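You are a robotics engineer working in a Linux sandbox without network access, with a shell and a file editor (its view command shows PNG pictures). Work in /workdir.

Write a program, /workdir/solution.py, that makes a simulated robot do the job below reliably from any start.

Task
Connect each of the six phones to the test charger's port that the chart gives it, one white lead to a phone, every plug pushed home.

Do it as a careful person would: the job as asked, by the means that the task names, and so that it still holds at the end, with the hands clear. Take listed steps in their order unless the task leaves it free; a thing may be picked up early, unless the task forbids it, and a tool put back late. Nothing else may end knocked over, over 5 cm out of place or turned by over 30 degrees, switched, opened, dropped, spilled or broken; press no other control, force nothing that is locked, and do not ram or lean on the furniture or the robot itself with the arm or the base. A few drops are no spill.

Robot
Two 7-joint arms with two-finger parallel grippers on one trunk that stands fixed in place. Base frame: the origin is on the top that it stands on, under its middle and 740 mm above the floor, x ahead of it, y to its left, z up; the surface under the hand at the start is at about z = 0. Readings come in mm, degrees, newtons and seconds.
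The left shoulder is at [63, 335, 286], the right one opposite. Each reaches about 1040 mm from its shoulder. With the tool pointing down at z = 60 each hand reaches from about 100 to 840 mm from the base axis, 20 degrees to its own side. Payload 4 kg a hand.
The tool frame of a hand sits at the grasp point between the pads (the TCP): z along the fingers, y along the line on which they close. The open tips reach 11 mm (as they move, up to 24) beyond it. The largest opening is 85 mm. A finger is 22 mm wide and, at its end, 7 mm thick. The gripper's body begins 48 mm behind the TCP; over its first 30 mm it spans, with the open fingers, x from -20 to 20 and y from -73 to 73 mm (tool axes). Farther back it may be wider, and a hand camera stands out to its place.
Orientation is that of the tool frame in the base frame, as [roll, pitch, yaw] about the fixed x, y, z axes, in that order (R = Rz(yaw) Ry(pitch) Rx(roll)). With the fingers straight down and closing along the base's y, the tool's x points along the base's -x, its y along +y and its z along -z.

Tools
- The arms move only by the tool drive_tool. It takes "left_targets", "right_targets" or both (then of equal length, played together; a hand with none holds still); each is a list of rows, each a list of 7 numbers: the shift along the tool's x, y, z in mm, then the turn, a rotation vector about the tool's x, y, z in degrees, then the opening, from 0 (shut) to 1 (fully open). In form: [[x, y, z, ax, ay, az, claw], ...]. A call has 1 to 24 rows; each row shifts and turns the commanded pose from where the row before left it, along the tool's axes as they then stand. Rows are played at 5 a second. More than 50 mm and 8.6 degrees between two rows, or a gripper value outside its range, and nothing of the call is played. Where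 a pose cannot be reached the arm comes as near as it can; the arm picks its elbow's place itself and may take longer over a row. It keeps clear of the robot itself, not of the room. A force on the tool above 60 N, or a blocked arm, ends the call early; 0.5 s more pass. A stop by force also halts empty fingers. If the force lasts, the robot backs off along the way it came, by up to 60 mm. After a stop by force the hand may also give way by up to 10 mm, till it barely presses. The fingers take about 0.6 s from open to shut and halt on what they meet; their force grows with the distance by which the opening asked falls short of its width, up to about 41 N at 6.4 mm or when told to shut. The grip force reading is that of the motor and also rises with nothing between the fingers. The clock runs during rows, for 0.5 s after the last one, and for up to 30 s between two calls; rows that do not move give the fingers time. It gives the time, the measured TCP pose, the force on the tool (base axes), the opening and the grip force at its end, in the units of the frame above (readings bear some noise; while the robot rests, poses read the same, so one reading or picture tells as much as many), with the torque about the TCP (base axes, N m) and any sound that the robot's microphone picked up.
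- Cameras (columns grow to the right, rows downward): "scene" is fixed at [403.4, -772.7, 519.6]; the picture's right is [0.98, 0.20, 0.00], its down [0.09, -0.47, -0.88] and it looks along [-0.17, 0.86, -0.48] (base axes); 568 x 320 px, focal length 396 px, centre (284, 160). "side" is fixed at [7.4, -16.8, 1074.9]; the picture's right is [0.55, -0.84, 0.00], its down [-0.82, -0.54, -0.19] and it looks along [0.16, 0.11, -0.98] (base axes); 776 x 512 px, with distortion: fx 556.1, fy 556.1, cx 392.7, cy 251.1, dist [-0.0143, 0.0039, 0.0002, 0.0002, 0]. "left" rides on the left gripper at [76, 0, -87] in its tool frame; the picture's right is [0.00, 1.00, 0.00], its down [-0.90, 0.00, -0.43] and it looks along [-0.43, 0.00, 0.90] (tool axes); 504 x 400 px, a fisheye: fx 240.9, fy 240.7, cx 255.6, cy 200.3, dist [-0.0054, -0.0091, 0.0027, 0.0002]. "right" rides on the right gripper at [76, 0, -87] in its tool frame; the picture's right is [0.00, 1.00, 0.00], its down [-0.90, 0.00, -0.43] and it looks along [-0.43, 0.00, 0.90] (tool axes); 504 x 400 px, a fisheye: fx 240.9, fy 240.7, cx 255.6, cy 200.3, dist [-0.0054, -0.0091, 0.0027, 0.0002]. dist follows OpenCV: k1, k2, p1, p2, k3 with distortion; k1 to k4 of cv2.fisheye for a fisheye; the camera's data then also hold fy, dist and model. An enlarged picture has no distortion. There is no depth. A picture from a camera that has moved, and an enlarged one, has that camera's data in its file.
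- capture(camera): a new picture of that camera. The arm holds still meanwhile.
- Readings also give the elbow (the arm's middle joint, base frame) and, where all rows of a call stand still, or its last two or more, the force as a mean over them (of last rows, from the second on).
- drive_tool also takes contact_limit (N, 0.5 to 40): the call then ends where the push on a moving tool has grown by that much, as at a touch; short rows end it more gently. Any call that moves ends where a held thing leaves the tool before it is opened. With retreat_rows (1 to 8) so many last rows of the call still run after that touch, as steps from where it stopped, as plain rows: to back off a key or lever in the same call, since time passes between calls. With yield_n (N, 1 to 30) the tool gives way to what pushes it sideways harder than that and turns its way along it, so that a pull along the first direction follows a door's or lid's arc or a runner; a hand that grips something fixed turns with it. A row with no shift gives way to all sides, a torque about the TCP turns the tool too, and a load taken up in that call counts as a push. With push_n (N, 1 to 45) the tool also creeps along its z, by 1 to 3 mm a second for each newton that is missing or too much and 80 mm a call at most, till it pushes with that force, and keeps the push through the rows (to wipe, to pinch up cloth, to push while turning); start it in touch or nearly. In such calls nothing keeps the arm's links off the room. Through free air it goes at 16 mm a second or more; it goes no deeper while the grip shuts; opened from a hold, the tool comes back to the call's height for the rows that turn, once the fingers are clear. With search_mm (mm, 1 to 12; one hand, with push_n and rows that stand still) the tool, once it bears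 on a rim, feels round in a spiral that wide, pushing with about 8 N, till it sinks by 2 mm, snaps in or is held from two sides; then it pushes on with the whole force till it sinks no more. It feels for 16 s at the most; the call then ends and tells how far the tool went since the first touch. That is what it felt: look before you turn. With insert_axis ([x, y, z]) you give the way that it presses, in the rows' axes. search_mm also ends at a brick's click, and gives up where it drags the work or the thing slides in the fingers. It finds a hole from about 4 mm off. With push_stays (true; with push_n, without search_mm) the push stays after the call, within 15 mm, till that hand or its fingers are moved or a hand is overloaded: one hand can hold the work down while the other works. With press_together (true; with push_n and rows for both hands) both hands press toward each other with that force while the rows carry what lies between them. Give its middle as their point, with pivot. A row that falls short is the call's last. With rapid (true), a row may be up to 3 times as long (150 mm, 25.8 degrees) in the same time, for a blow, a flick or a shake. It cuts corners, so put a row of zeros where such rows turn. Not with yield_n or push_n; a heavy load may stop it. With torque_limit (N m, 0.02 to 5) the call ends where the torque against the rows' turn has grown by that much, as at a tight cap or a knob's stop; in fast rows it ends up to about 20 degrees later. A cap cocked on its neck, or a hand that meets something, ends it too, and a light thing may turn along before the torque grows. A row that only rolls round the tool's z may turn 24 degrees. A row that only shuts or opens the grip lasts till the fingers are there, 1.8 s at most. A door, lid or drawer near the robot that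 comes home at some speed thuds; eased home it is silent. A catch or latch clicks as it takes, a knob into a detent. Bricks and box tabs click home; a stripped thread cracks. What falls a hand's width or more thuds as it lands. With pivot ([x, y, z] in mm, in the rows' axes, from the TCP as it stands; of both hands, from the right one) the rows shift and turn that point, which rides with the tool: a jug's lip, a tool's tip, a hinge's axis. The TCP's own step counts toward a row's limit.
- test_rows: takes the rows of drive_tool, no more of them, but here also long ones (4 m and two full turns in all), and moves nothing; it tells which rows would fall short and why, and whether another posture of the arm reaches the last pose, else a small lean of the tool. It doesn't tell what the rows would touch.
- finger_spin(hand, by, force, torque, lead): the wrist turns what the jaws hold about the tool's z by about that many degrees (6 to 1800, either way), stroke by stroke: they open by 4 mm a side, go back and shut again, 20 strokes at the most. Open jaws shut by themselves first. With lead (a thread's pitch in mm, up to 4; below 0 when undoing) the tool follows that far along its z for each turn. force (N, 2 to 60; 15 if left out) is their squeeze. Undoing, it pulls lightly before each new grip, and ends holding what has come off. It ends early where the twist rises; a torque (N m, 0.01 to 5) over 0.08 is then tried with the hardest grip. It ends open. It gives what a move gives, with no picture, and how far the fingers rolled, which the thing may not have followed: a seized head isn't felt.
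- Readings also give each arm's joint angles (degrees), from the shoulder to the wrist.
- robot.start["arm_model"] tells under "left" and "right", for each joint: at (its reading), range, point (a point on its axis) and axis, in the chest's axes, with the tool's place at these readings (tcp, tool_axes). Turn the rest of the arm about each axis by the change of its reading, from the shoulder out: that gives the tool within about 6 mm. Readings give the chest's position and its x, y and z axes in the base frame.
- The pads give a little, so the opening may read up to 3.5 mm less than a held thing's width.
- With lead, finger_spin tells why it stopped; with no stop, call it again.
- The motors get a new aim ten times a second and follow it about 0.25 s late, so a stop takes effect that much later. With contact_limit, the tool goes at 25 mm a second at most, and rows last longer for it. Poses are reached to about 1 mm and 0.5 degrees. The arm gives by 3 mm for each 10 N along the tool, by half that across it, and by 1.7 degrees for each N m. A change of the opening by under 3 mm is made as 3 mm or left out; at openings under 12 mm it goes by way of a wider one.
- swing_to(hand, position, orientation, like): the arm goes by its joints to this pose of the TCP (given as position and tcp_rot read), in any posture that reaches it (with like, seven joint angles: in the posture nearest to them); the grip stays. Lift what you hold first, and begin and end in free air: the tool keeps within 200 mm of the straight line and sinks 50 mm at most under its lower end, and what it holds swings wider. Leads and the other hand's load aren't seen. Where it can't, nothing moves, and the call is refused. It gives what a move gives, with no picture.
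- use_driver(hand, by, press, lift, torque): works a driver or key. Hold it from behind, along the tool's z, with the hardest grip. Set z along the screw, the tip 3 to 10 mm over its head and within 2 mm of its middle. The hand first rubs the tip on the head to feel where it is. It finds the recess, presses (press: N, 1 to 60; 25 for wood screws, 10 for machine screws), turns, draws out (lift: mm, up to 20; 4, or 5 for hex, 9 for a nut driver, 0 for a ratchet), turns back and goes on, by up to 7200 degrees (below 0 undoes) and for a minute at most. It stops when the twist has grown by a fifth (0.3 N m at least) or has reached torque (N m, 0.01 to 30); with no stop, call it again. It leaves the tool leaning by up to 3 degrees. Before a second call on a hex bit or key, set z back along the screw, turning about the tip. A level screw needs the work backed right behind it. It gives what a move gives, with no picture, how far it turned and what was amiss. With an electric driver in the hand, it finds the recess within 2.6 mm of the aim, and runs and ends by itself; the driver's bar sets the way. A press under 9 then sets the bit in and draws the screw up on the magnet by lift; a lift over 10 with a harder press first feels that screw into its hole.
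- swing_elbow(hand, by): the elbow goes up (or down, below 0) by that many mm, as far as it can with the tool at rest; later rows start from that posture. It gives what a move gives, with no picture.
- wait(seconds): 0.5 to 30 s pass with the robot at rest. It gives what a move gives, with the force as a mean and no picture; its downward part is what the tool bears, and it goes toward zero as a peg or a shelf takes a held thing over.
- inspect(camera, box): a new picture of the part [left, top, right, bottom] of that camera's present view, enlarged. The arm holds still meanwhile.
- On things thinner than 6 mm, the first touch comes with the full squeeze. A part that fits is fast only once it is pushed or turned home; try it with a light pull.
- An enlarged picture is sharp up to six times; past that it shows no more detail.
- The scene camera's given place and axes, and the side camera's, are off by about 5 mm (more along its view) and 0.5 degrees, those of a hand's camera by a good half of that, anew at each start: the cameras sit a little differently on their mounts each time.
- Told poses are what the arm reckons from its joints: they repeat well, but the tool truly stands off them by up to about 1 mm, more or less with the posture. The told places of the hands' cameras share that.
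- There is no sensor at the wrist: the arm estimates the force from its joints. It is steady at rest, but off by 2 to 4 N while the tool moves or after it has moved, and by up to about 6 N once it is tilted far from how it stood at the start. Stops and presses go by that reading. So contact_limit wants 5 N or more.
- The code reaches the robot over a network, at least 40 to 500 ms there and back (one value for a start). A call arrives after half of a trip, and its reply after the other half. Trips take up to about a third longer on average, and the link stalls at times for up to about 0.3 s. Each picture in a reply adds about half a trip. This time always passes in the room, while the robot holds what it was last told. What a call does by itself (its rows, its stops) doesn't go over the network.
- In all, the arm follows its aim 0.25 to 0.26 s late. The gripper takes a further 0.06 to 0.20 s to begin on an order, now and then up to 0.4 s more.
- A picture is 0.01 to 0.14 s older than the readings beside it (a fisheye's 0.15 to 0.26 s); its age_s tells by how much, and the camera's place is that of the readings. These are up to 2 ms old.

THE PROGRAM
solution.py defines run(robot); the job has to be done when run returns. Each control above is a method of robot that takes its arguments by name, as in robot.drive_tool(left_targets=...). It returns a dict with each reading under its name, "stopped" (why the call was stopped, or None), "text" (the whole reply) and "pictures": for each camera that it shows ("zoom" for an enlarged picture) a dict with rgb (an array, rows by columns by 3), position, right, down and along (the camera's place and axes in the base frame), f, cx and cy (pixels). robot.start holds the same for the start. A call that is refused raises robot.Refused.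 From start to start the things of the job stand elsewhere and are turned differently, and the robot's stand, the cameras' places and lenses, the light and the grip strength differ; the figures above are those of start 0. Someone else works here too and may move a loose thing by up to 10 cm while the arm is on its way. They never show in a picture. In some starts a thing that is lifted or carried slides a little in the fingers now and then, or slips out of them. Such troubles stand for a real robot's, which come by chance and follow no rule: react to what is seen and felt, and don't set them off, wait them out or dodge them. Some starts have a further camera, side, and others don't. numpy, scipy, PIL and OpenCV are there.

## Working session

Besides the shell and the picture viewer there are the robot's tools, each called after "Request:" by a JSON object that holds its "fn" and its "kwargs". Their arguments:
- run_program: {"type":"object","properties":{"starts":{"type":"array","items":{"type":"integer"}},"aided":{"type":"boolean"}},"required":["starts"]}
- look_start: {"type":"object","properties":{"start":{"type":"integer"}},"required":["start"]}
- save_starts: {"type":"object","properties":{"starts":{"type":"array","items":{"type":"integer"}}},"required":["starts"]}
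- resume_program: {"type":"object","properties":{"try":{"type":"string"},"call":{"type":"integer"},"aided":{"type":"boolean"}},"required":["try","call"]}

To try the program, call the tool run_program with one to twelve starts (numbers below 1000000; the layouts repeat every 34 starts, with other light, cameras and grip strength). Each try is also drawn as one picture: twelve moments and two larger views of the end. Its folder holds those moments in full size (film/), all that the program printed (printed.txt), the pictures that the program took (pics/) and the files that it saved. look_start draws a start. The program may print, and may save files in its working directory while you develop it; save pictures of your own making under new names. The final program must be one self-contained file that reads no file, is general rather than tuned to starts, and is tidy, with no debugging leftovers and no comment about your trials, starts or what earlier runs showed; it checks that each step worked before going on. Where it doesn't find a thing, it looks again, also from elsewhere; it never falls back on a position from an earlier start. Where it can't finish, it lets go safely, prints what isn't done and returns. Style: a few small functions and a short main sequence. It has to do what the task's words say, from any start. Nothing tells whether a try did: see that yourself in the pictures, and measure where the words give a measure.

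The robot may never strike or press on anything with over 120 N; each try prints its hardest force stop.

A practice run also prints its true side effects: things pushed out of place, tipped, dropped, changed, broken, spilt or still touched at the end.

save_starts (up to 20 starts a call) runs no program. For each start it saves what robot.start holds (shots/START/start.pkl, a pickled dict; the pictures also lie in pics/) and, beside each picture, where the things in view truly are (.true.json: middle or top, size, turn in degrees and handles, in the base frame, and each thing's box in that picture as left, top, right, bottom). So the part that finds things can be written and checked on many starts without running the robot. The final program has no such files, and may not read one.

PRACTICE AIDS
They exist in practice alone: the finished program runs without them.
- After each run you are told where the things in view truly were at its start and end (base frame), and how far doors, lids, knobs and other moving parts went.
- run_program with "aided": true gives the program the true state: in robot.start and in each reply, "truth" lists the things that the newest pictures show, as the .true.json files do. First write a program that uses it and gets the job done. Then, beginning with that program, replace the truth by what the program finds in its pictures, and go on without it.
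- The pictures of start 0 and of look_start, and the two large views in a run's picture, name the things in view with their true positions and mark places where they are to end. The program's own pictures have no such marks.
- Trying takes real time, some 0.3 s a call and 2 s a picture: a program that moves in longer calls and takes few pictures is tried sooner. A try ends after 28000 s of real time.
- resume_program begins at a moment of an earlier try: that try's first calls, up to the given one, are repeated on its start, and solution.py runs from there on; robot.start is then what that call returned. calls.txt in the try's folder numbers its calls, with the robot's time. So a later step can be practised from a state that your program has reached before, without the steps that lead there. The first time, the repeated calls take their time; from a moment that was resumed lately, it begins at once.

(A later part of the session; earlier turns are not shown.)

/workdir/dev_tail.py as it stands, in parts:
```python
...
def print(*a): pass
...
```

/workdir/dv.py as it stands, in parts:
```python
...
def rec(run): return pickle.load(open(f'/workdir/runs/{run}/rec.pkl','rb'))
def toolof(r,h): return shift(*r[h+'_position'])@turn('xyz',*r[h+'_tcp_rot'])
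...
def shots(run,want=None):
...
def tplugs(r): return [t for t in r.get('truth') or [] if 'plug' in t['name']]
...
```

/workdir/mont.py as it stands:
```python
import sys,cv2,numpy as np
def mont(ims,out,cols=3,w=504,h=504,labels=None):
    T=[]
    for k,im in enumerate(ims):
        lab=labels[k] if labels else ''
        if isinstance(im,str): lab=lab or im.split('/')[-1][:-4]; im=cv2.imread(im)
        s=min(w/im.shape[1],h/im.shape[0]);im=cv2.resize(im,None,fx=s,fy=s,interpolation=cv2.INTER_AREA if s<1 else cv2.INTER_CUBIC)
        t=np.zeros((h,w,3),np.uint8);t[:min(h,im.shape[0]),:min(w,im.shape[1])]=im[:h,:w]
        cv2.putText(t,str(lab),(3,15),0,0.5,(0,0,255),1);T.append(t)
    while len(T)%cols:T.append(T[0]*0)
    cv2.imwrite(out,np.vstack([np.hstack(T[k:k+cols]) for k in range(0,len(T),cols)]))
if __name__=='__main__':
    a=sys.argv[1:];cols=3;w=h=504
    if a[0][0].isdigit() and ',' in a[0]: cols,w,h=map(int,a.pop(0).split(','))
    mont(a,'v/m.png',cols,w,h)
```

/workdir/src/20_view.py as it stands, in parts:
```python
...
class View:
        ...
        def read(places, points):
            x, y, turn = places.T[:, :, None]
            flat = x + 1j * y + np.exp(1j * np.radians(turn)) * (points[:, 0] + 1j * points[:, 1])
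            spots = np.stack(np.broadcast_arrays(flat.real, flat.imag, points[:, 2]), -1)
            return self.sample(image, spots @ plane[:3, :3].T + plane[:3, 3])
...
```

View /workdir/v/m.png

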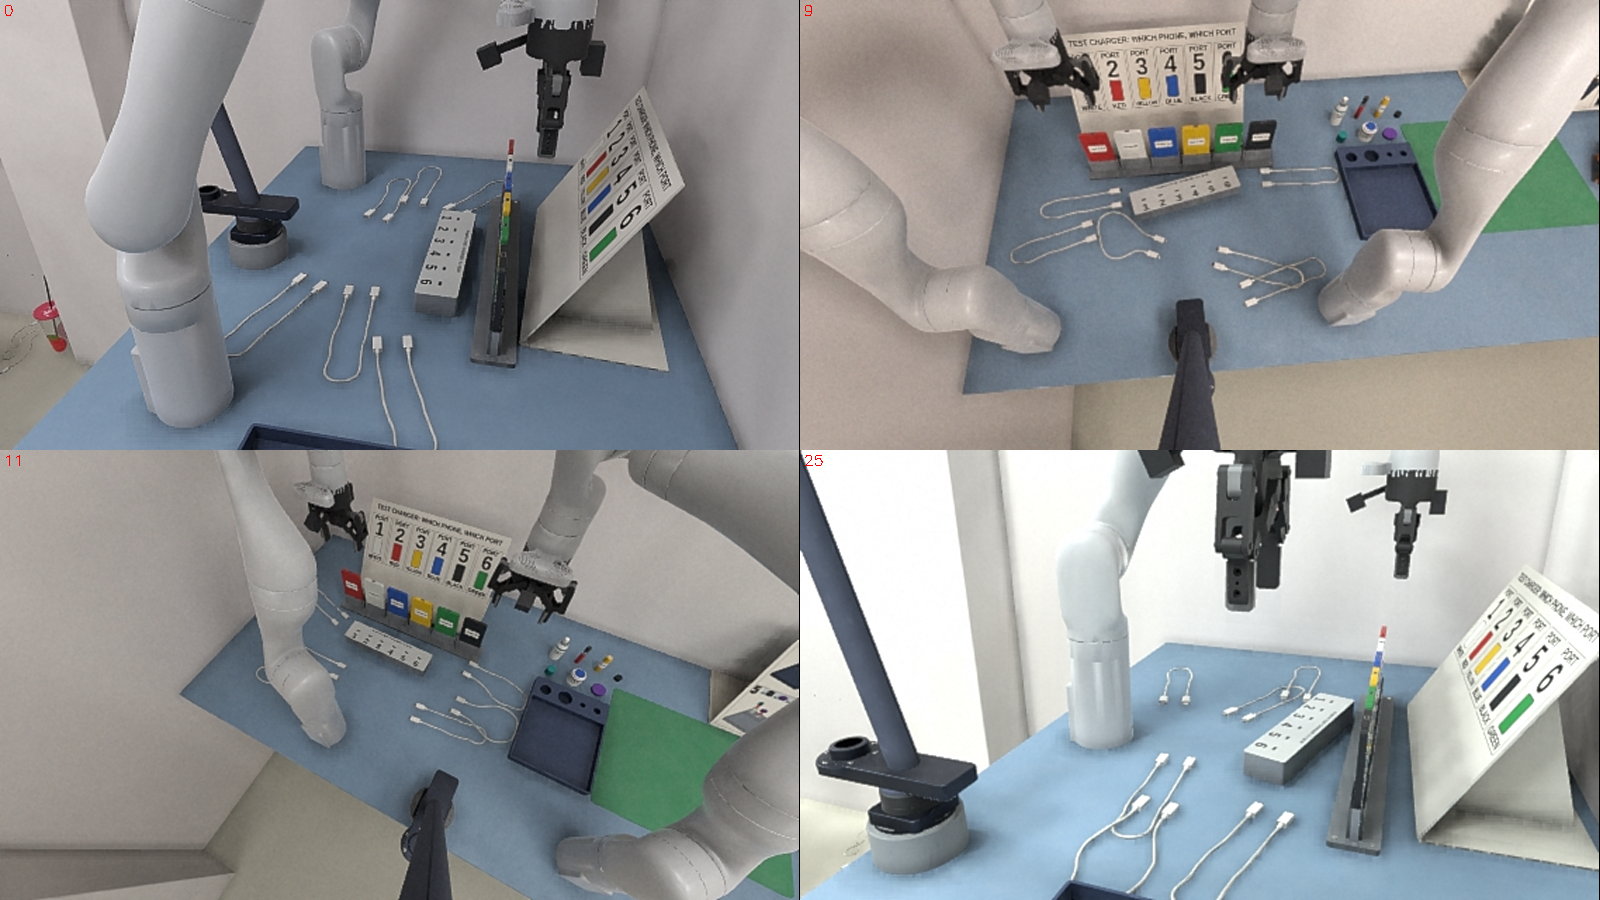

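```bash
cd /workdir; cat > lg2.sh <<'E'
# lg2.sh run from to : log without the routine lines
grep -v -E "^    |^  File|Traceback|^$" /workdir/runs/$1/log.txt | awk -v a=${2:-0} -v b=${3:-99999} '$1>=a && $1<=b' | grep -v -E " (held|socket|touch|pushed|charger|calibrate|survey) [\[0-9]" | sed 's/; the commanded pose is now the measured one//; s/stopped in row/row/; s/<run_path>.//; s/drive_tool //; s/  */ /g' | cut -c1-${4:-140}
E
chmod +x lg2.sh; ./lg2.sh 021_start2 380; echo; ./lg2.sh 021_start9 330 560 | head -70
```

```text
383 868 held by right [7.6] [2.9 0.44 -0.69 -0.82 -0.02 90.0] 0.76
386 873 closed left [13.1]
388 876 --- 6 plug_charger
401 891 ! heard: snap
404 894 --- 5 take_lead
414 935 plugs 3 ([128.0 61.0 -67.0] [89.0 44.0 -68.0] [490.0 -89.0 104.0])
418 951 pick [127.6 61.5 -67.1] ([127.4 62.9 -65.3]) (250 left -12 180 0 0) [0.00 -0.00 -0.00]
421 956 closed left [13.1]
422 959 --- 5 pass_back
428 979 closed right [7.6]
430 981 --- 5 pass_first_plug
435 994 held by right [7.6] [0.99 0.03 2.9 2.0 1.5 90.0] 0.63
438 999 closed left [13.1]
440 1002 --- 5 catch_second_plug
443 1012 REFUSED swing_to it found no way there; nothing moved [-45.7 3.2 -80.2 79.0 -24.2 88.4 -32.0] [-90.5 -27.7 -134.9 54.2 -27.1 75.5 -
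450 1026 hanging at [2.5 -13.8 -3.3 0.03 -0.20 56.6] 0.83
452 1031 closed right [14.7]
453 1032 --- 5 plug_phone
467 1048 TROUBLE 5 plug_phone the plug did not go home
468 1050 --- 5 plug_phone
480 1064 ! heard: snap
482 1068 --- 5 pass_second_plug
487 1078 held by right [14.7] [1.8 -0.54 -1.16 -0.41 1.6 -50.0] 0.60
490 1086 closed left [14.0]
492 1090 --- 5 plug_charger
505 1106 ! heard: snap
509 1114 ! swing_to None heard: pop
512 1130 FINISHED (2 2 2 2 2 2) 1
512 1130 END real 1981.93

330 870 pick [168.3 -76.2 66.2] ([168.9 -76.4 66.7]) (0 right 14 0 0 0) [0.00 0.00 0.00]
333 877 closed right [12.8]
334 880 --- 6 pass_first_plug
339 895 held by right [13.1] [-2.2 0.33 0.09 -0.55 -2.6 0.00] 0.74
342 902 closed left [13.1]
344 905 --- 6 catch_second_plug
352 929 hanging at [13.8 -12.1 -0.35 -0.68 1.22 3.0] 0.79
354 934 closed right [7.7]
355 935 --- 6 plug_phone
366 952 ! heard: snap
368 956 --- 6 pass_second_plug
372 966 held by right [7.7] [0.75 0.15 -0.71 -0.95 -0.65 90.0] 0.77
375 973 closed left [13.1]
377 976 --- 6 plug_charger
388 991 ! heard: snap
391 995 --- 5 take_lead
402 1040 plugs 3 ([300.0 -240.0 -152.0] [342.0 -188.0 148.0])
405 1050 pick [342.4 -188.5 147.6] ([342.3 -186.9 148.0]) (0 right 14 0 0 0) [-0.00 0.00 0.00]
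408 1056 closed right [12.8]
409 1059 --- 5 pass_first_plug
410 1065 ! swing_to stopped (right hand): the held thing left the tool heard: thud
410 1065 swing off like 111.38 [-12.1 -2.5 -54.6 109.8 -67.7 45.2 86.5] [18.2 -6.3 -54.5 98.8 7.7 56.1 -24.9]
410 1065 TROUBLE 5 pass_first_plug stopped (right hand): the held thing left the tool
413 1070 --- 5 take_lead
423 1105 plugs 3 ([290.0 -37.0 130.0] [279.0 42.0 170.0] [294.0 -17.0 -135.0])
426 1113 pick [279.2 41.6 170.2] () (0 right 14 0 0 0)
426 1113 TROUBLE 5 take_lead the plug is no longer there
428 1120 --- 5 take_lead
438 1154 plugs 3 ([285.0 -43.0 111.0] [294.0 28.0 154.0] [294.0 -19.0 -134.0])
441 1162 pick [285.2 -42.9 111.1] () (0 right 14 0 0 0)
441 1162 TROUBLE 5 take_lead the plug is no longer there
443 1169 --- 5 take_lead
453 1206 plugs 3 ([286.0 33.0 -14.0] [292.0 30.0 158.0] [294.0 -44.0 127.0] [296.0 -18.0 -133.0])
456 1218 pick [296.2 -18.0 -133.3] () (0 right 14 0 0 0)
456 1218 TROUBLE 5 take_lead the plug is no longer there
458 1225 --- 5 take_lead
468 1258 plugs 3 ([301.0 3.0 131.0] [349.0 -98.0 -98.0])
471 1265 pick [300.9 2.8 130.7] () (0 right 14 0 0 0)
471 1265 TROUBLE 5 take_lead the plug is no longer there
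473 1271 --- 5 take_lead
483 1308 plugs 3 ([484.0 -97.0 93.0] [341.0 -213.0 -28.0])
486 1327 pick [340.6 -212.9 -27.6] () (0 right 14 0 0 0)
486 1327 TROUBLE 5 take_lead the plug is no longer there
488 1332 --- 5 take_lead
506 1404 plugs 5 ([341.0 -210.0 -68.0])
510 1420 pick [340.5 -210.3 -67.6] ([340.7 -214.5 -68.4]) (0 right 14 0 0 0) [0.00 -0.00 -0.00]
513 1427 closed right [7.7]
514 1430 --- 5 pass_first_plug
515 1435 ! swing_to None heard: pop, pop
519 1441 held by right [7.7] [-0.44 -0.12 12.0 -1.27 -31.7 90.0] 0.41
522 1448 closed left [0.00]
524 1451 TROUBLE 5 pass_first_plug the left hand did not get the plug
525 1453 --- 5 pass_first_plug
528 1454 held by right [7.7] [8.1 -0.38 5.9 -1.37 -33.7 90.0] 0.41
531 1461 closed left [0.00]
533 1464 TROUBLE 5 pass_first_plug the left hand did not get the plug
534 1466 --- 5 pass_first_plug
537 1467 held by right [7.7] [6.5 0.61 7.5 2.0 -35.8 90.0] 0.42
540 1474 closed left [0.00]
542 1477 TROUBLE 5 pass_first_plug the left hand did not get the plug
543 1479 --- 5 pass_first_plug
546 1480 held by right [7.7] [6.9 0.56 7.2 2.0 -36.3 90.0] 0.43
549 1486 closed left [0.00]
551 1490 TROUBLE 5 pass_first_plug the left hand did not get the plug
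552 1492 --- 5 pass_first_plug
555 1493 held by right [7.7] [4.0 0.57 9.0 2.0 -34.4 90.0] 0.41
558 1499 closed left [0.00]
560 1502 TROUBLE 5 pass_first_plug the left hand did not get the plug
```

```bash
cd /workdir; cat > d2.py <<'E'
exec(open('dv.py').read())
run,a,b=sys.argv[1],int(sys.argv[2]),int(sys.argv[3])
for r in rec(run):
    if a<=r['n']<=b:
        if 'left_position' in r:
            h=r['args'].get('hand') or ('left' if 'left_targets' in r['args'] else 'right')
            T=toolof(r,h)
            print(r['n'],r['name'][:5],h[0],T[:3,3].round(),'x',T[:3,0].round(1),'z',T[:3,2].round(1),'op',r[h+'_opening'],'F',np.array(r[h+'_contact_force']).round(),(r['stopped'] or '')[:30],r['text'].partition('heard:')[2][:12].strip())
        else: print(r['n'],r['name'],r['args'].get('camera'))
E
python3 d2.py 021_start2 490 512; ls runs/021_start2/pics | tail -8
```

```text
490 drive l [ 268. -234.  152.] x [-0.8  0.6 -0. ] z [-0. -0. -1.] op 14.0 F [-2. -3.  1.]  
491 drive r [ 268. -250.  114.] x [ 0. -0.  1.] z [-0.  1.  0.] op 34.0 F [-1. -5.  1.]  
492 drive r [ 267. -431.  114.] x [0. 0. 1.] z [ 0.  1. -0.] op 34.0 F [-0. -4.  0.]  
493 drive l [352. -90. 144.] x [-1. -0.  0.] z [-0. -0. -1.] op 13.1 F [-1. -1. -0.]  
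494 capture left
495 drive l [353. -91. 103.] x [-1. -0.  0.] z [-0. -0. -1.] op 13.1 F [ 0. -1. -0.]  
496 inspect left
497 drive l [ 356. -102.   89.] x [-1. -0. -0.] z [ 0. -0. -1.] op 13.1 F [-0. -1.  0.]  
498 drive l [ 355. -101.   80.] x [-1. -0. -0.] z [ 0.  0. -1.] op 13.1 F [-1. -1.  0.] stopped in row 1 (left hand):  
499 drive l [355. -75.  82.] x [-1. -0. -0.] z [ 0.  0. -1.] op 13.1 F [-1. -2.  1.]  
500 drive l [355. -86.  82.] x [-1. -0. -0.] z [ 0.  0. -1.] op 13.1 F [-1. -0. -1.]  
501 drive l [357. -87.  82.] x [-1. -0. -0.] z [ 0.  0. -1.] op 13.1 F [-2. -1. -1.]  
502 drive l [357. -88.  79.] x [-1. -0. -0.] z [ 0. -0. -1.] op 13.1 F [-0. -2.  0.] stopped in row 1 (left hand):  
503 drive l [356. -88.  78.] x [-1. -0. -0.] z [ 0. -0. -1.] op 13.1 F [-2.  2. 14.]  
504 drive l [356. -88.  77.] x [-1. -0. -0.] z [ 0. -0. -1.] op 13.1 F [-3.  4. 20.]  
505 drive l [357. -88.  73.] x [-1. -0. -0.] z [ 0.  0. -1.] op 13.1 F [-3.  7. 25.]  snap
506 drive l [357. -88.  73.] x [-1. -0. -0.] z [ 0. -0. -1.] op 33.6 F [-0.  1.  1.]  
507 drive l [355. -86. 180.] x [-1. -0. -0.] z [ 0.  0. -1.] op 33.6 F [-0. -2. -0.]  
508 capture side
509 swing l [566.  14. 334.] x [-0.4  0.7 -0.6] z [ 0.9  0.1 -0.5] op 33.6 F [-2.  0. -0.]  pop
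510 swing l [645.  33. 552.] x [0.5 0.9 0.1] z [ 0.9 -0.4 -0.2] op 33.6 F [-2. -1.  2.]  
511 swing l [520. 336. 520.] x [0.7 0.  0.7] z [ 0.7  0.  -0.7] op 33.6 F [-2. -1.  2.]  
512 swing r [ 420. -335.  420.] x [ 0.9 -0.   0.3] z [ 0.3  0.  -0.9] op 34.0 F [-2. -0.  1.]  
538_zoom.json
538_zoom.png
546_left.json
546_left.png
548_zoom.json
548_zoom.png
560_side.json
560_side.png
```

```bash
cd /workdir; ./lg2.sh 021_start13 330 520 130 | head -60; python3 d2.py 021_start9 405 412; python3 - <<'E'
from mont import mont
import glob
fs=[sorted(glob.glob(f'runs/021_start{s}/film/*'))[-1] for s in (3,15,18,25,2,13)]
mont(fs,'v/m.png',3,640,400,['3','15','18','25','2','13'])
E
```

```text
338 808 plugs 3 ([324.0 411.0 -119.0] [288.0 431.0 -120.0] [382.0 441.0 -101.0] [412.0 431.0 -100.0])
343 825 pick [323.6 410.8 -119.1] ([321.7 409.2 -118.7]) (250 left -12 0 0 0) [-0.00 -0.00 -0.00]
344 829 ! None heard: pop
346 831 closed left [13.1]
347 834 ! None heard: pop
347 834 --- 6 pass_back
352 859 closed right [7.6]
353 860 ! None heard: thud
354 861 --- 6 pass_first_plug
359 879 held by right [7.6] [-1.5 -0.15 5.1 1.8 -1.11 90.0] 0.67
362 883 closed left [12.9]
364 886 --- 6 catch_second_plug
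373 908 hanging at [3.5 -12.9 -5.7 1.34 0.67 1.9] 0.75
375 913 closed right [7.6]
376 913 --- 6 plug_phone
387 926 ! heard: snap
389 929 --- 6 pass_second_plug
392 938 held by right [7.6] [2.9 0.23 -1.8 -0.54 1.38 90.0] 0.64
395 942 closed left [13.1]
397 945 --- 6 plug_charger
404 951 TROUBLE 6 plug_charger the plug sits askew in the fingers
405 953 --- 6 pass_back
409 959 closed right [8.1]
411 961 --- 6 pass_second_plug
414 962 held by right [7.6] [-0.91 0.15 3.2 -2.0 0.70 90.0] 0.67
417 966 closed left [12.9]
419 969 --- 6 plug_charger
427 977 TROUBLE 6 plug_charger the socket was not seen
428 978 --- 6 plug_charger
435 984 TROUBLE 6 plug_charger the plug sits askew in the fingers
436 985 --- 6 pass_back
440 996 closed right [21.6]
442 999 TROUBLE 6 pass_back the right hand did not get the plug
443 1001 --- 6 pass_back
447 1011 closed right [21.6]
449 1015 TROUBLE 6 pass_back the right hand did not get the plug
450 1017 --- 6 pass_back
454 1027 closed right [22.1]
456 1031 TROUBLE 6 pass_back the right hand did not get the plug
457 1032 --- 6 pass_back
461 1043 closed right [22.1]
463 1046 TROUBLE 6 pass_back the right hand did not get the plug
464 1048 --- 6 pass_back
468 1058 closed right [21.6]
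470 1062 TROUBLE 6 pass_back the right hand did not get the plug
471 1064 --- 6 pass_back
475 1074 closed right [21.6]
477 1078 TROUBLE 6 pass_back the right hand did not get the plug
478 1079 --- 6 pass_back
482 1090 closed right [22.1]
484 1093 TROUBLE 6 pass_back the right hand did not get the plug
485 1095 --- 6 pass_back
489 1106 closed right [21.6]
491 1108 TROUBLE 6 pass_back the right hand did not get the plug
492 1110 --- 6 pass_back
496 1121 closed right [21.6]
498 1124 TROUBLE 6 pass_back the right hand did not get the plug
499 1125 --- 6 pass_back
503 1136 closed right [21.6]
505 1140 TROUBLE 6 pass_back the right hand did not get the plug
405 capture right
406 drive r [ 330. -180.   39.] x [ 0.8 -0.5  0. ] z [-0. -0. -1.] op 21.8 F [ 0. -1.  1.]  
407 drive r [ 331. -179.   25.] x [ 0.8 -0.5 -0. ] z [-0.  0. -1.] op 21.8 F [0. 1. 2.]  
408 drive r [ 331. -179.   25.] x [ 0.8 -0.5 -0. ] z [ 0.  0. -1.] op 12.8 F [0. 1. 2.]  
409 drive r [264. -59. 404.] x [ 0.8 -0.5  0. ] z [ 0. -0. -1.] op 12.8 F [ 1. -1. -1.]  
410 swing r [204.  71. 410.] x [0.5 0.7 0.5] z [ 0.3  0.4 -0.9] op 0.0 F [ 0. -0.  0.] stopped (right hand): the held thud
stops
411 wait r [204.  71. 410.] x [0.5 0.7 0.5] z [ 0.3  0.4 -0.9] op 0.0 F [0. 0. 0.]  
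412 drive l [520. 335. 520.] x [0.7 0.  0.7] z [ 0.7 -0.  -0.7] op 34.6 F [ 1. -0. -1.]  
```

View /workdir/v/m.png

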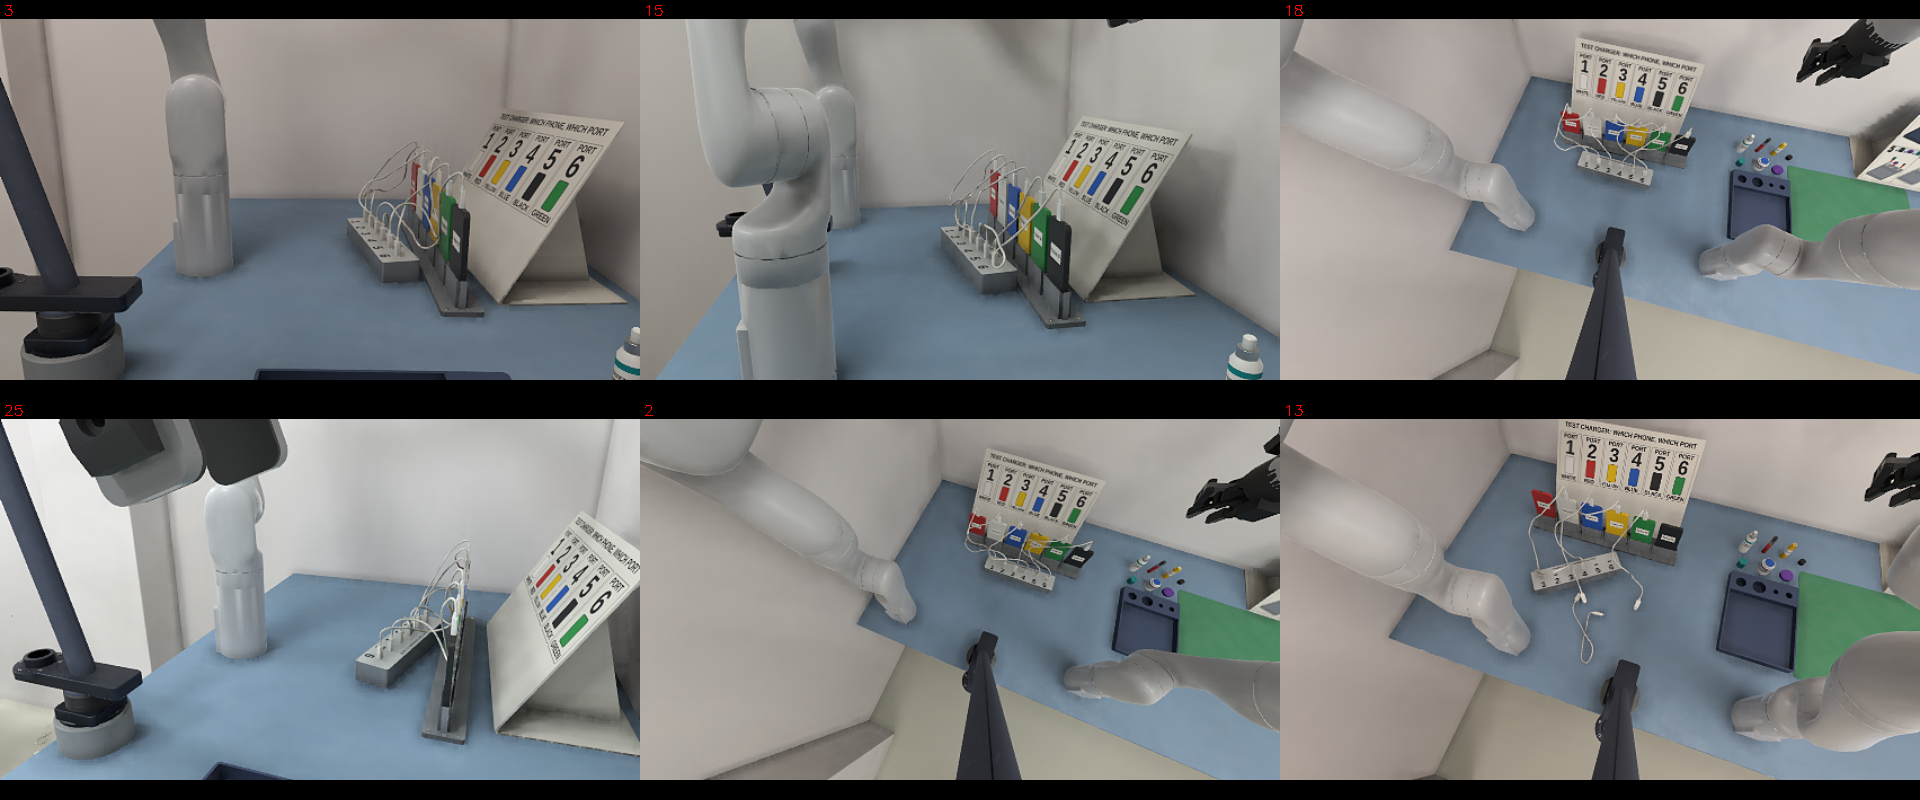

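```bash
cd /workdir; grep -E " (plugs|pick|survey) " runs/021_start13/log.txt | cut -c1-330 | sed 's/\.0//g' | head -12; grep -h "held thing left" runs/0{19,20,21}_*/log.txt | grep TROUBLE | cut -c1-90;  grep -l "held thing left" runs/0{19,20,21}_*/log.txt; cat > d3.py <<'E'
exec(open('dv.py').read())
ims=[];labs=[]
for a in sys.argv[2:]:
    s,ns=a.split(':');run=sys.argv[1]+'_start'+s;ns=list(map(int,ns.split(',')))
    for v in shots(run,ns): ims.append(v.file);labs.append(f'{s}:{v.r["n"]} {v.cam}')
mont(ims,'v/m.png',3,560,440,labs)
E
python3 d2.py 021_start9 386 426 | grep -E "capture|inspect"; python3 d2.py 021_start13 328 345 | grep -E "capture|inspect"
```

```text
  5    13 survey [469.3 192.9 00] 1.83 0.98 [387.4 177.3 6.5] 1.70
  7    16 survey [467.8 195.6 -1.12] 1.71 15 [387.1 177.3 5.6] 1.80
 15    49 plugs 3 ([383 440 -101] [415 432 -102] [324 411 -119] [288 432 -121] [231 325 -99] [189 330 -99] [241 103 114] [203 87 114] [187 -22 54] [221 -47 53] [342 -3 81] [302 3 82])
 18    56 pick [302.4 2.8 81.8] ([302.5 2.4 81.8]) (0 right 14 0 0 0) [00 00 00]
 92   227 plugs 3 ([382 440 -101] [324 411 -119] [288 431 -120] [230 324 -98] [189 330 -97] [239 100 118] [206 86 121] [414 430 79] [412 431 -101] [188 -22 54] [221 -47 53])
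 95   234 pick [205.9 85.7 120.9] ([204.6 83.2 118.7]) (0 right 14 0 0 0) [-00 00 00]
169   405 plugs 3 ([324 410 -119] [288 431 -120] [230 324 -98] [189 330 -98] [381 439 74] [414 426 84] [380 439 -101] [187 -21 54] [221 -47 53])
174   426 pick [381.4 439.2 73.8] () (250 left -12 180 0 0)
185   461 plugs 3 ([324 410 -119] [288 431 -120] [230 324 -98] [189 330 -98] [381 438 -102] [412 431 -100] [188 -22 54] [222 -47 53])
188   474 pick [230.1 324.1 -97.8] ([228 323.1 -97.3]) (0 right 14 0 0 0) [-00 -00 -00]
263   632 plugs 3 ([324 411 -119] [288 431 -120] [382 438 -101] [412 432 -100] [188 -22 54] [221 -47 53])
266   651 pick [187.6 -22.1 53.8] ([187.2 -23.1 52.9]) (0 right 14 0 0 0) [00 00 00]
409   860 TROUBLE 6 pass_first_plug stopped (right hand): the held thing left the tool; th
455  1021 TROUBLE 6 pass_first_plug stopped in row 2 (right hand): the held thing left the
456  1023 TROUBLE 6 plug_phone stopped in row 4 (right hand): the held thing left the tool
 23    80 TROUBLE 1 take_lead stopped in row 5 (left hand): the held thing left the tool; 
410  1065 TROUBLE 5 pass_first_plug stopped (right hand): the held thing left the tool; th
runs/019_start1/log.txt
runs/019_start11/log.txt
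runs/020_start13/log.txt
runs/020_start9/log.txt
runs/021_start25/log.txt
runs/021_start7/log.txt
runs/021_start9/log.txt
391 capture side
396 capture left
400 capture right
402 capture right
405 capture right
417 capture left
421 capture right
423 capture right
426 capture right
330 capture left
336 capture right
338 capture right
343 capture left
```

```bash
cd /workdir; python3 d3.py 021 13:330,343 9:402,405,421,423
```

```text
(no output)
```

View /workdir/v/m.png

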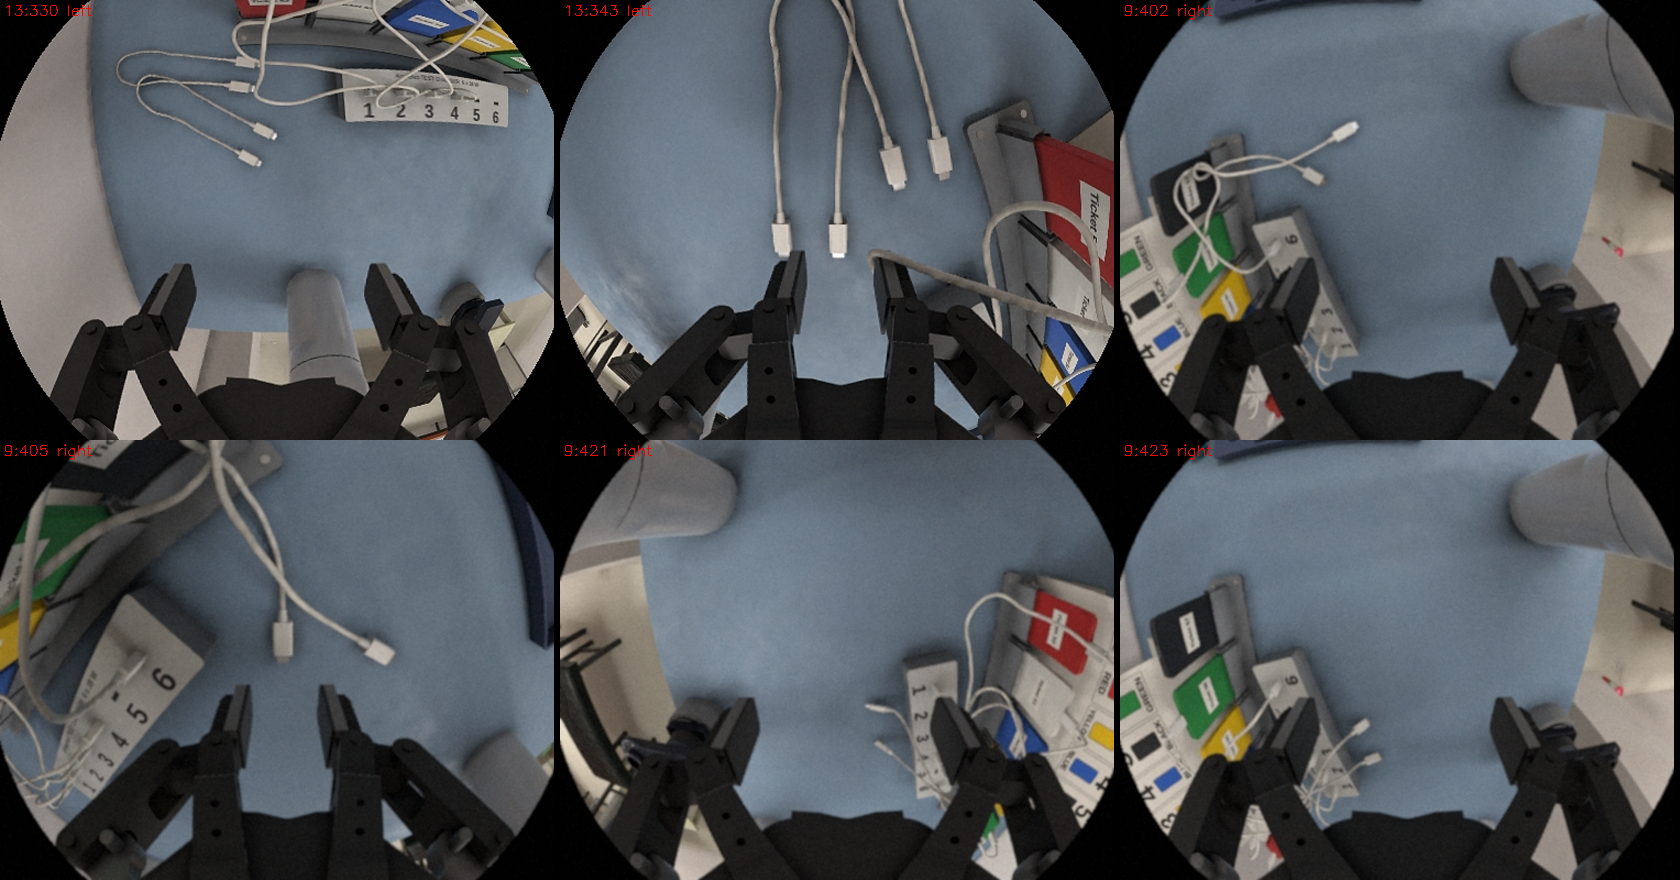

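```bash
cd /workdir; grep -E " (plugs|pick|survey) " runs/021_start9/log.txt | cut -c1-300 | sed 's/\.0//g' | head -14; python3 - <<'E'
exec(open('dv.py').read())
S=shots('021_start9',lambda r:r['name']=='capture' and r['args']['camera']=='side')
print([v.r['n'] for v in S])
mont(['shots/9/pics/000_side.png']+[v.file for v in S],'v/m.png',3,620,410,['0']+[str(v.r['n']) for v in S])
E
```

```text
  5    16 survey [468.1 -3.9 00] 1.71 0.83 [366.6 -10.7 12.7] 1.67
  7    20 survey [467.6 -6.2 00] 1.70 0.89 [366.1 -9.9 13.5] 1.67
 15    57 plugs 3 ([355 168 -83] [396 172 -84] [308 240 -74] [252 63 -116] [208 -90 72] [214 82 -115] [168 -76 67] [268 226 -74] [122 -129 -80] [80 -139 106] [381 -225 87] [123 -132 108] [423 -228 86])
 18    72 pick [354.7 167.8 -83.1] ([353.1 169.6 -84]) (0 right 14 0 0 0) [00 -00 -00]
 90   259 plugs 3 ([308 240 -74] [214 82 -115] [252 64 -115] [208 -90 72] [168 -75 67] [268 227 -74] [121 -129 -80] [484 -109 97] [81 -139 106] [382 -225 87] [124 -133 108] [424 -229 86])
 93   268 pick [381.8 -224.7 86.7] ([382 -224.2 87.6]) (0 right 14 0 0 0) [00 00 00]
167   460 plugs 3 ([251 63 -115] [213 81 -115] [308 240 -74] [208 -90 72] [168 -76 67] [268 226 -74] [422 46 -82] [81 -139 106] [124 -133 108])
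170   475 pick [307.7 239.7 -73.8] ([306.1 241.3 -73.8]) (0 right 14 0 0 0) [00 -00 -00]
241   642 plugs 3 ([252 63 -115] [214 82 -115] [208 -90 72] [168 -76 67] [81 -140 106] [124 -133 108])
244   654 pick [251.8 63.2 -115.1] ([251.3 64.4 -115.1]) (0 right 14 0 0 0) [-00 -00 -00]
327   852 plugs 3 ([208 -91 73] [168 -76 66] [81 -139 106] [124 -132 108])
330   870 pick [168.3 -76.2 66.2] ([168.9 -76.4 66.7]) (0 right 14 0 0 0) [00 00 00]
402  1040 plugs 3 ([300 -240 -152] [342 -188 148])
405  1050 pick [342.4 -188.5 147.6] ([342.3 -186.9 148]) (0 right 14 0 0 0) [-00 00 00]
[78, 155, 230, 316, 391]
```

View /workdir/v/m.png

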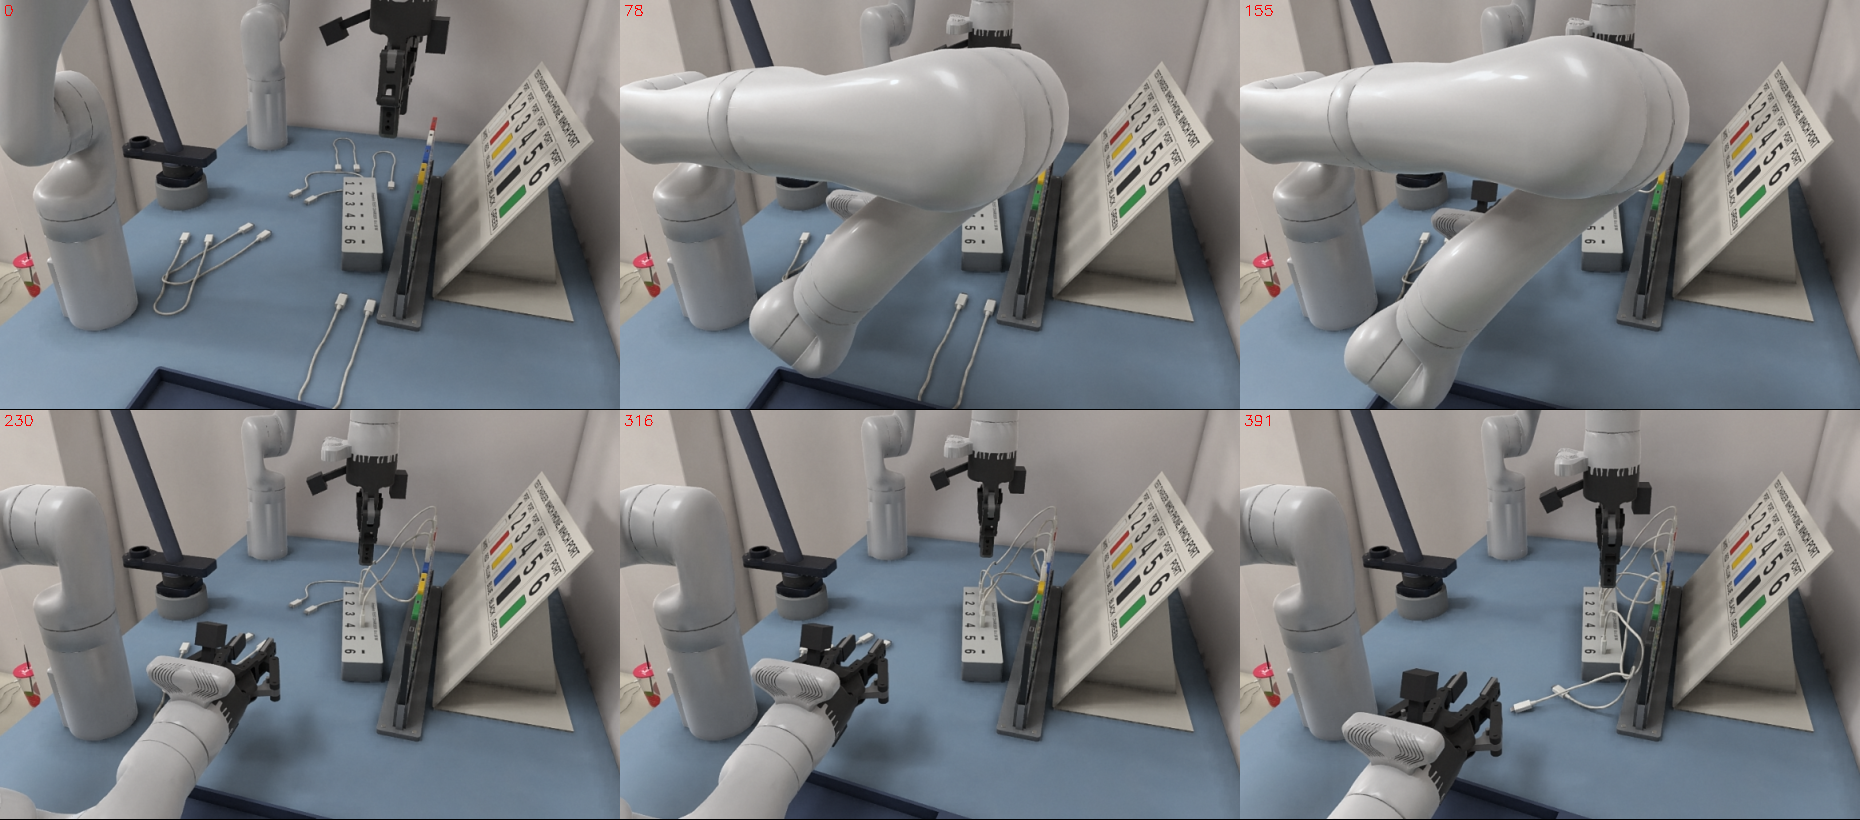

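```bash
cd /workdir; python3 - <<'E'
exec(open('dv.py').read())
R=rec('021_start9')
for r in R:
    if 330<=r['n']<=392 and r.get('truth'): print(r['n'],r['name'][:5],r['args'].get('camera'),[(t['name'].replace('lead','').replace(' plug',''),[int(c) for c in t['centre']]) for t in tplugs(r) if t['centre'][2] not in(51,159)][:5])
S=shots('021_start9',lambda r:330<=r['n']<=378)
mont([v.file for v in S][:8],'v/m.png',4,400,400,[f'{v.r["n"]} {v.cam}' for v in S][:8])
E
```

```text
330 captu right [('charging ', [80, -136, 4]), ('charging ', [124, -130, 4]), ('charging ', [169, -75, 4]), ('charging ', [209, -89, 4])]
331 drive None [('charging ', [80, -136, 4]), ('charging ', [124, -130, 4]), ('charging ', [169, -75, 4]), ('charging ', [209, -89, 4])]
332 drive None [('charging ', [80, -136, 4]), ('charging ', [124, -130, 4]), ('charging ', [169, -75, 4]), ('charging ', [209, -89, 4])]
333 drive None [('charging ', [80, -136, 4]), ('charging ', [124, -130, 4]), ('charging ', [169, -75, 4]), ('charging ', [209, -89, 4])]
334 drive None [('charging ', [223, -128, 85]), ('charging ', [213, -132, 70]), ('charging ', [259, -31, 384]), ('charging ', [337, -110, 103])]
335 swing None [('charging ', [231, 209, 135]), ('charging ', [265, 160, 453]), ('charging ', [259, 178, 162])]
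336 drive None [('charging ', [229, 198, 156]), ('charging ', [256, 206, 133]), ('charging ', [265, 160, 454]), ('charging ', [283, 179, 162])]
337 swing None [('charging ', [233, 198, 155]), ('charging ', [260, 206, 133]), ('charging ', [265, 160, 454]), ('charging ', [286, 179, 162])]
338 inspe left [('charging ', [233, 198, 155]), ('charging ', [260, 206, 133]), ('charging ', [265, 160, 454]), ('charging ', [286, 179, 162])]
339 inspe right [('charging ', [233, 198, 155]), ('charging ', [260, 206, 133]), ('charging ', [265, 160, 454]), ('charging ', [286, 179, 162])]
340 drive None [('charging ', [233, 198, 155]), ('charging ', [260, 206, 133]), ('charging ', [265, 160, 454]), ('charging ', [286, 179, 162])]
341 drive None [('charging ', [233, 198, 155]), ('charging ', [260, 206, 133]), ('charging ', [265, 160, 454]), ('charging ', [286, 179, 162])]
342 drive None [('charging ', [233, 198, 155]), ('charging ', [260, 206, 133]), ('charging ', [264, 160, 454]), ('charging ', [286, 179, 162])]
343 drive None [('charging ', [233, 198, 155]), ('charging ', [260, 206, 133]), ('charging ', [264, 160, 453]), ('charging ', [286, 179, 162])]
344 drive None [('charging ', [233, 198, 155]), ('charging ', [260, 206, 133]), ('charging ', [264, 160, 453]), ('charging ', [286, 179, 162])]
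345 swing None [('charging ', [233, 198, 155]), ('charging ', [260, 206, 133]), ('charging ', [264, 160, 453]), ('charging ', [286, 179, 162])]
346 swing None [('charging ', [261, -168, 150]), ('charging ', [279, -162, 126]), ('charging ', [310, -176, 449]), ('charging ', [313, -160, 158])]
347 drive None [('charging ', [262, -173, 150]), ('charging ', [279, -156, 126]), ('charging ', [310, -176, 449]), ('charging ', [312, -165, 158])]
348 wait None [('charging ', [262, -173, 150]), ('charging ', [279, -156, 126]), ('charging ', [310, -176, 449]), ('charging ', [312, -165, 158])]
349 inspe right [('charging ', [262, -173, 150]), ('charging ', [279, -156, 126]), ('charging ', [310, -176, 449]), ('charging ', [312, -165, 158])]
350 drive None [('charging ', [262, -173, 150]), ('charging ', [279, -156, 126]), ('charging ', [310, -176, 449]), ('charging ', [312, -165, 158])]
351 wait None [('charging ', [262, -173, 150]), ('charging ', [279, -156, 126]), ('charging ', [310, -176, 449]), ('charging ', [312, -165, 158])]
352 inspe right [('charging ', [262, -173, 150]), ('charging ', [279, -156, 126]), ('charging ', [310, -176, 449]), ('charging ', [312, -165, 158])]
353 drive None [('charging ', [262, -173, 150]), ('charging ', [279, -156, 126]), ('charging ', [310, -176, 449]), ('charging ', [312, -165, 158])]
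354 drive None [('charging ', [262, -173, 150]), ('charging ', [279, -156, 126]), ('charging ', [310, -176, 449]), ('charging ', [312, -165, 158])]
355 drive None [('charging ', [262, -173, 150]), ('charging ', [279, -155, 126]), ('charging ', [310, -176, 449]), ('charging ', [312, -165, 158])]
356 drive None [('charging ', [244, -164, 57]), ('charging ', [279, -155, 126]), ('charging ', [407, -127, 218]), ('charging ', [345, -194, 20])]
357 drive None [('charging ', [241, -173, 55]), ('charging ', [279, -155, 126]), ('charging ', [467, -126, 187]), ('charging ', [339, -192, 19])]
358 inspe left [('charging ', [239, -173, 56]), ('charging ', [279, -155, 126]), ('charging ', [467, -126, 187]), ('charging ', [336, -189, 17])]
359 drive None [('charging ', [238, -171, 55]), ('charging ', [279, -155, 126]), ('charging ', [465, -140, 172]), ('charging ', [336, -189, 17])]
360 drive None [('charging ', [238, -170, 54]), ('charging ', [279, -155, 126]), ('charging ', [466, -141, 165]), ('charging ', [336, -188, 16])]
361 drive None [('charging ', [236, -174, 55]), ('charging ', [279, -155, 126]), ('charging ', [465, -113, 167]), ('charging ', [334, -188, 15])]
362 drive None [('charging ', [236, -173, 55]), ('charging ', [279, -155, 126]), ('charging ', [466, -125, 167]), ('charging ', [334, -189, 15])]
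363 drive None [('charging ', [236, -172, 55]), ('charging ', [279, -155, 126]), ('charging ', [466, -125, 168]), ('charging ', [334, -189, 15])]
364 drive None [('charging ', [236, -172, 55]), ('charging ', [279, -155, 126]), ('charging ', [466, -125, 164]), ('charging ', [334, -189, 15])]
365 drive None [('charging ', [236, -172, 55]), ('charging ', [279, -155, 126]), ('charging ', [467, -126, 164]), ('charging ', [334, -189, 15])]
366 drive None [('charging ', [236, -172, 55]), ('charging ', [279, -155, 126]), ('charging ', [467, -125, 160]), ('charging ', [334, -189, 15])]
367 drive None [('charging ', [236, -172, 55]), ('charging ', [279, -155, 126]), ('charging ', [334, -189, 15])]
368 drive None [('charging ', [236, -172, 55]), ('charging ', [279, -155, 126]), ('charging ', [334, -189, 15])]
369 swing None [('charging ', [236, -172, 55]), ('charging ', [279, -155, 126]), ('charging ', [334, -189, 15])]
370 swing None [('charging ', [236, -172, 55]), ('charging ', [279, -155, 126]), ('charging ', [334, -189, 15])]
371 inspe left [('charging ', [236, -172, 55]), ('charging ', [279, -155, 126]), ('charging ', [334, -189, 15])]
372 inspe right [('charging ', [236, -172, 55]), ('charging ', [279, -155, 126]), ('charging ', [334, -189, 15])]
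373 drive None [('charging ', [236, -172, 55]), ('charging ', [279, -155, 126]), ('charging ', [334, -189, 15])]
374 drive None [('charging ', [234, -171, 56]), ('charging ', [279, -155, 126]), ('charging ', [333, -188, 14])]
375 drive None [('charging ', [235, -172, 55]), ('charging ', [279, -155, 126]), ('charging ', [333, -188, 14])]
376 drive None [('charging ', [219, -176, 56]), ('charging ', [279, -154, 126]), ('charging ', [332, -186, 12])]
377 drive None [('charging ', [253, -263, 17]), ('charging ', [279, -155, 126]), ('charging ', [331, -191, 13])]
378 drive None [('charging ', [297, -242, 12]), ('charging ', [391, -111, 121]), ('charging ', [343, -197, 7])]
379 captu left [('charging ', [297, -241, 11]), ('charging ', [391, -111, 121]), ('charging ', [346, -194, 7])]
380 drive None [('charging ', [298, -239, 8]), ('charging ', [390, -112, 80]), ('charging ', [346, -188, 4])]
381 inspe left [('charging ', [298, -239, 8]), ('charging ', [390, -112, 80]), ('charging ', [346, -188, 4])]
382 drive None [('charging ', [299, -239, 8]), ('charging ', [394, -125, 66]), ('charging ', [346, -188, 4])]
383 drive None [('charging ', [299, -240, 8]), ('charging ', [394, -124, 57]), ('charging ', [346, -188, 4])]
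384 drive None [('charging ', [299, -239, 7]), ('charging ', [388, -98, 59]), ('charging ', [343, -187, 4])]
385 drive None [('charging ', [299, -238, 7]), ('charging ', [390, -111, 59]), ('charging ', [342, -187, 4])]
386 drive None [('charging ', [299, -238, 7]), ('charging ', [391, -111, 60]), ('charging ', [342, -187, 4])]
387 drive None [('charging ', [299, -239, 7]), ('charging ', [390, -111, 56]), ('charging ', [342, -187, 4])]
388 drive None [('charging ', [299, -239, 7]), ('charging ', [342, -187, 4])]
389 drive None [('charging ', [299, -239, 7]), ('charging ', [342, -187, 4])]
390 drive None [('charging ', [299, -239, 7]), ('charging ', [342, -187, 4])]
391 captu side [('charging ', [299, -239, 7]), ('charging ', [342, -187, 4])]
392 swing None [('charging ', [299, -239, 7]), ('charging ', [342, -187, 4])]
```

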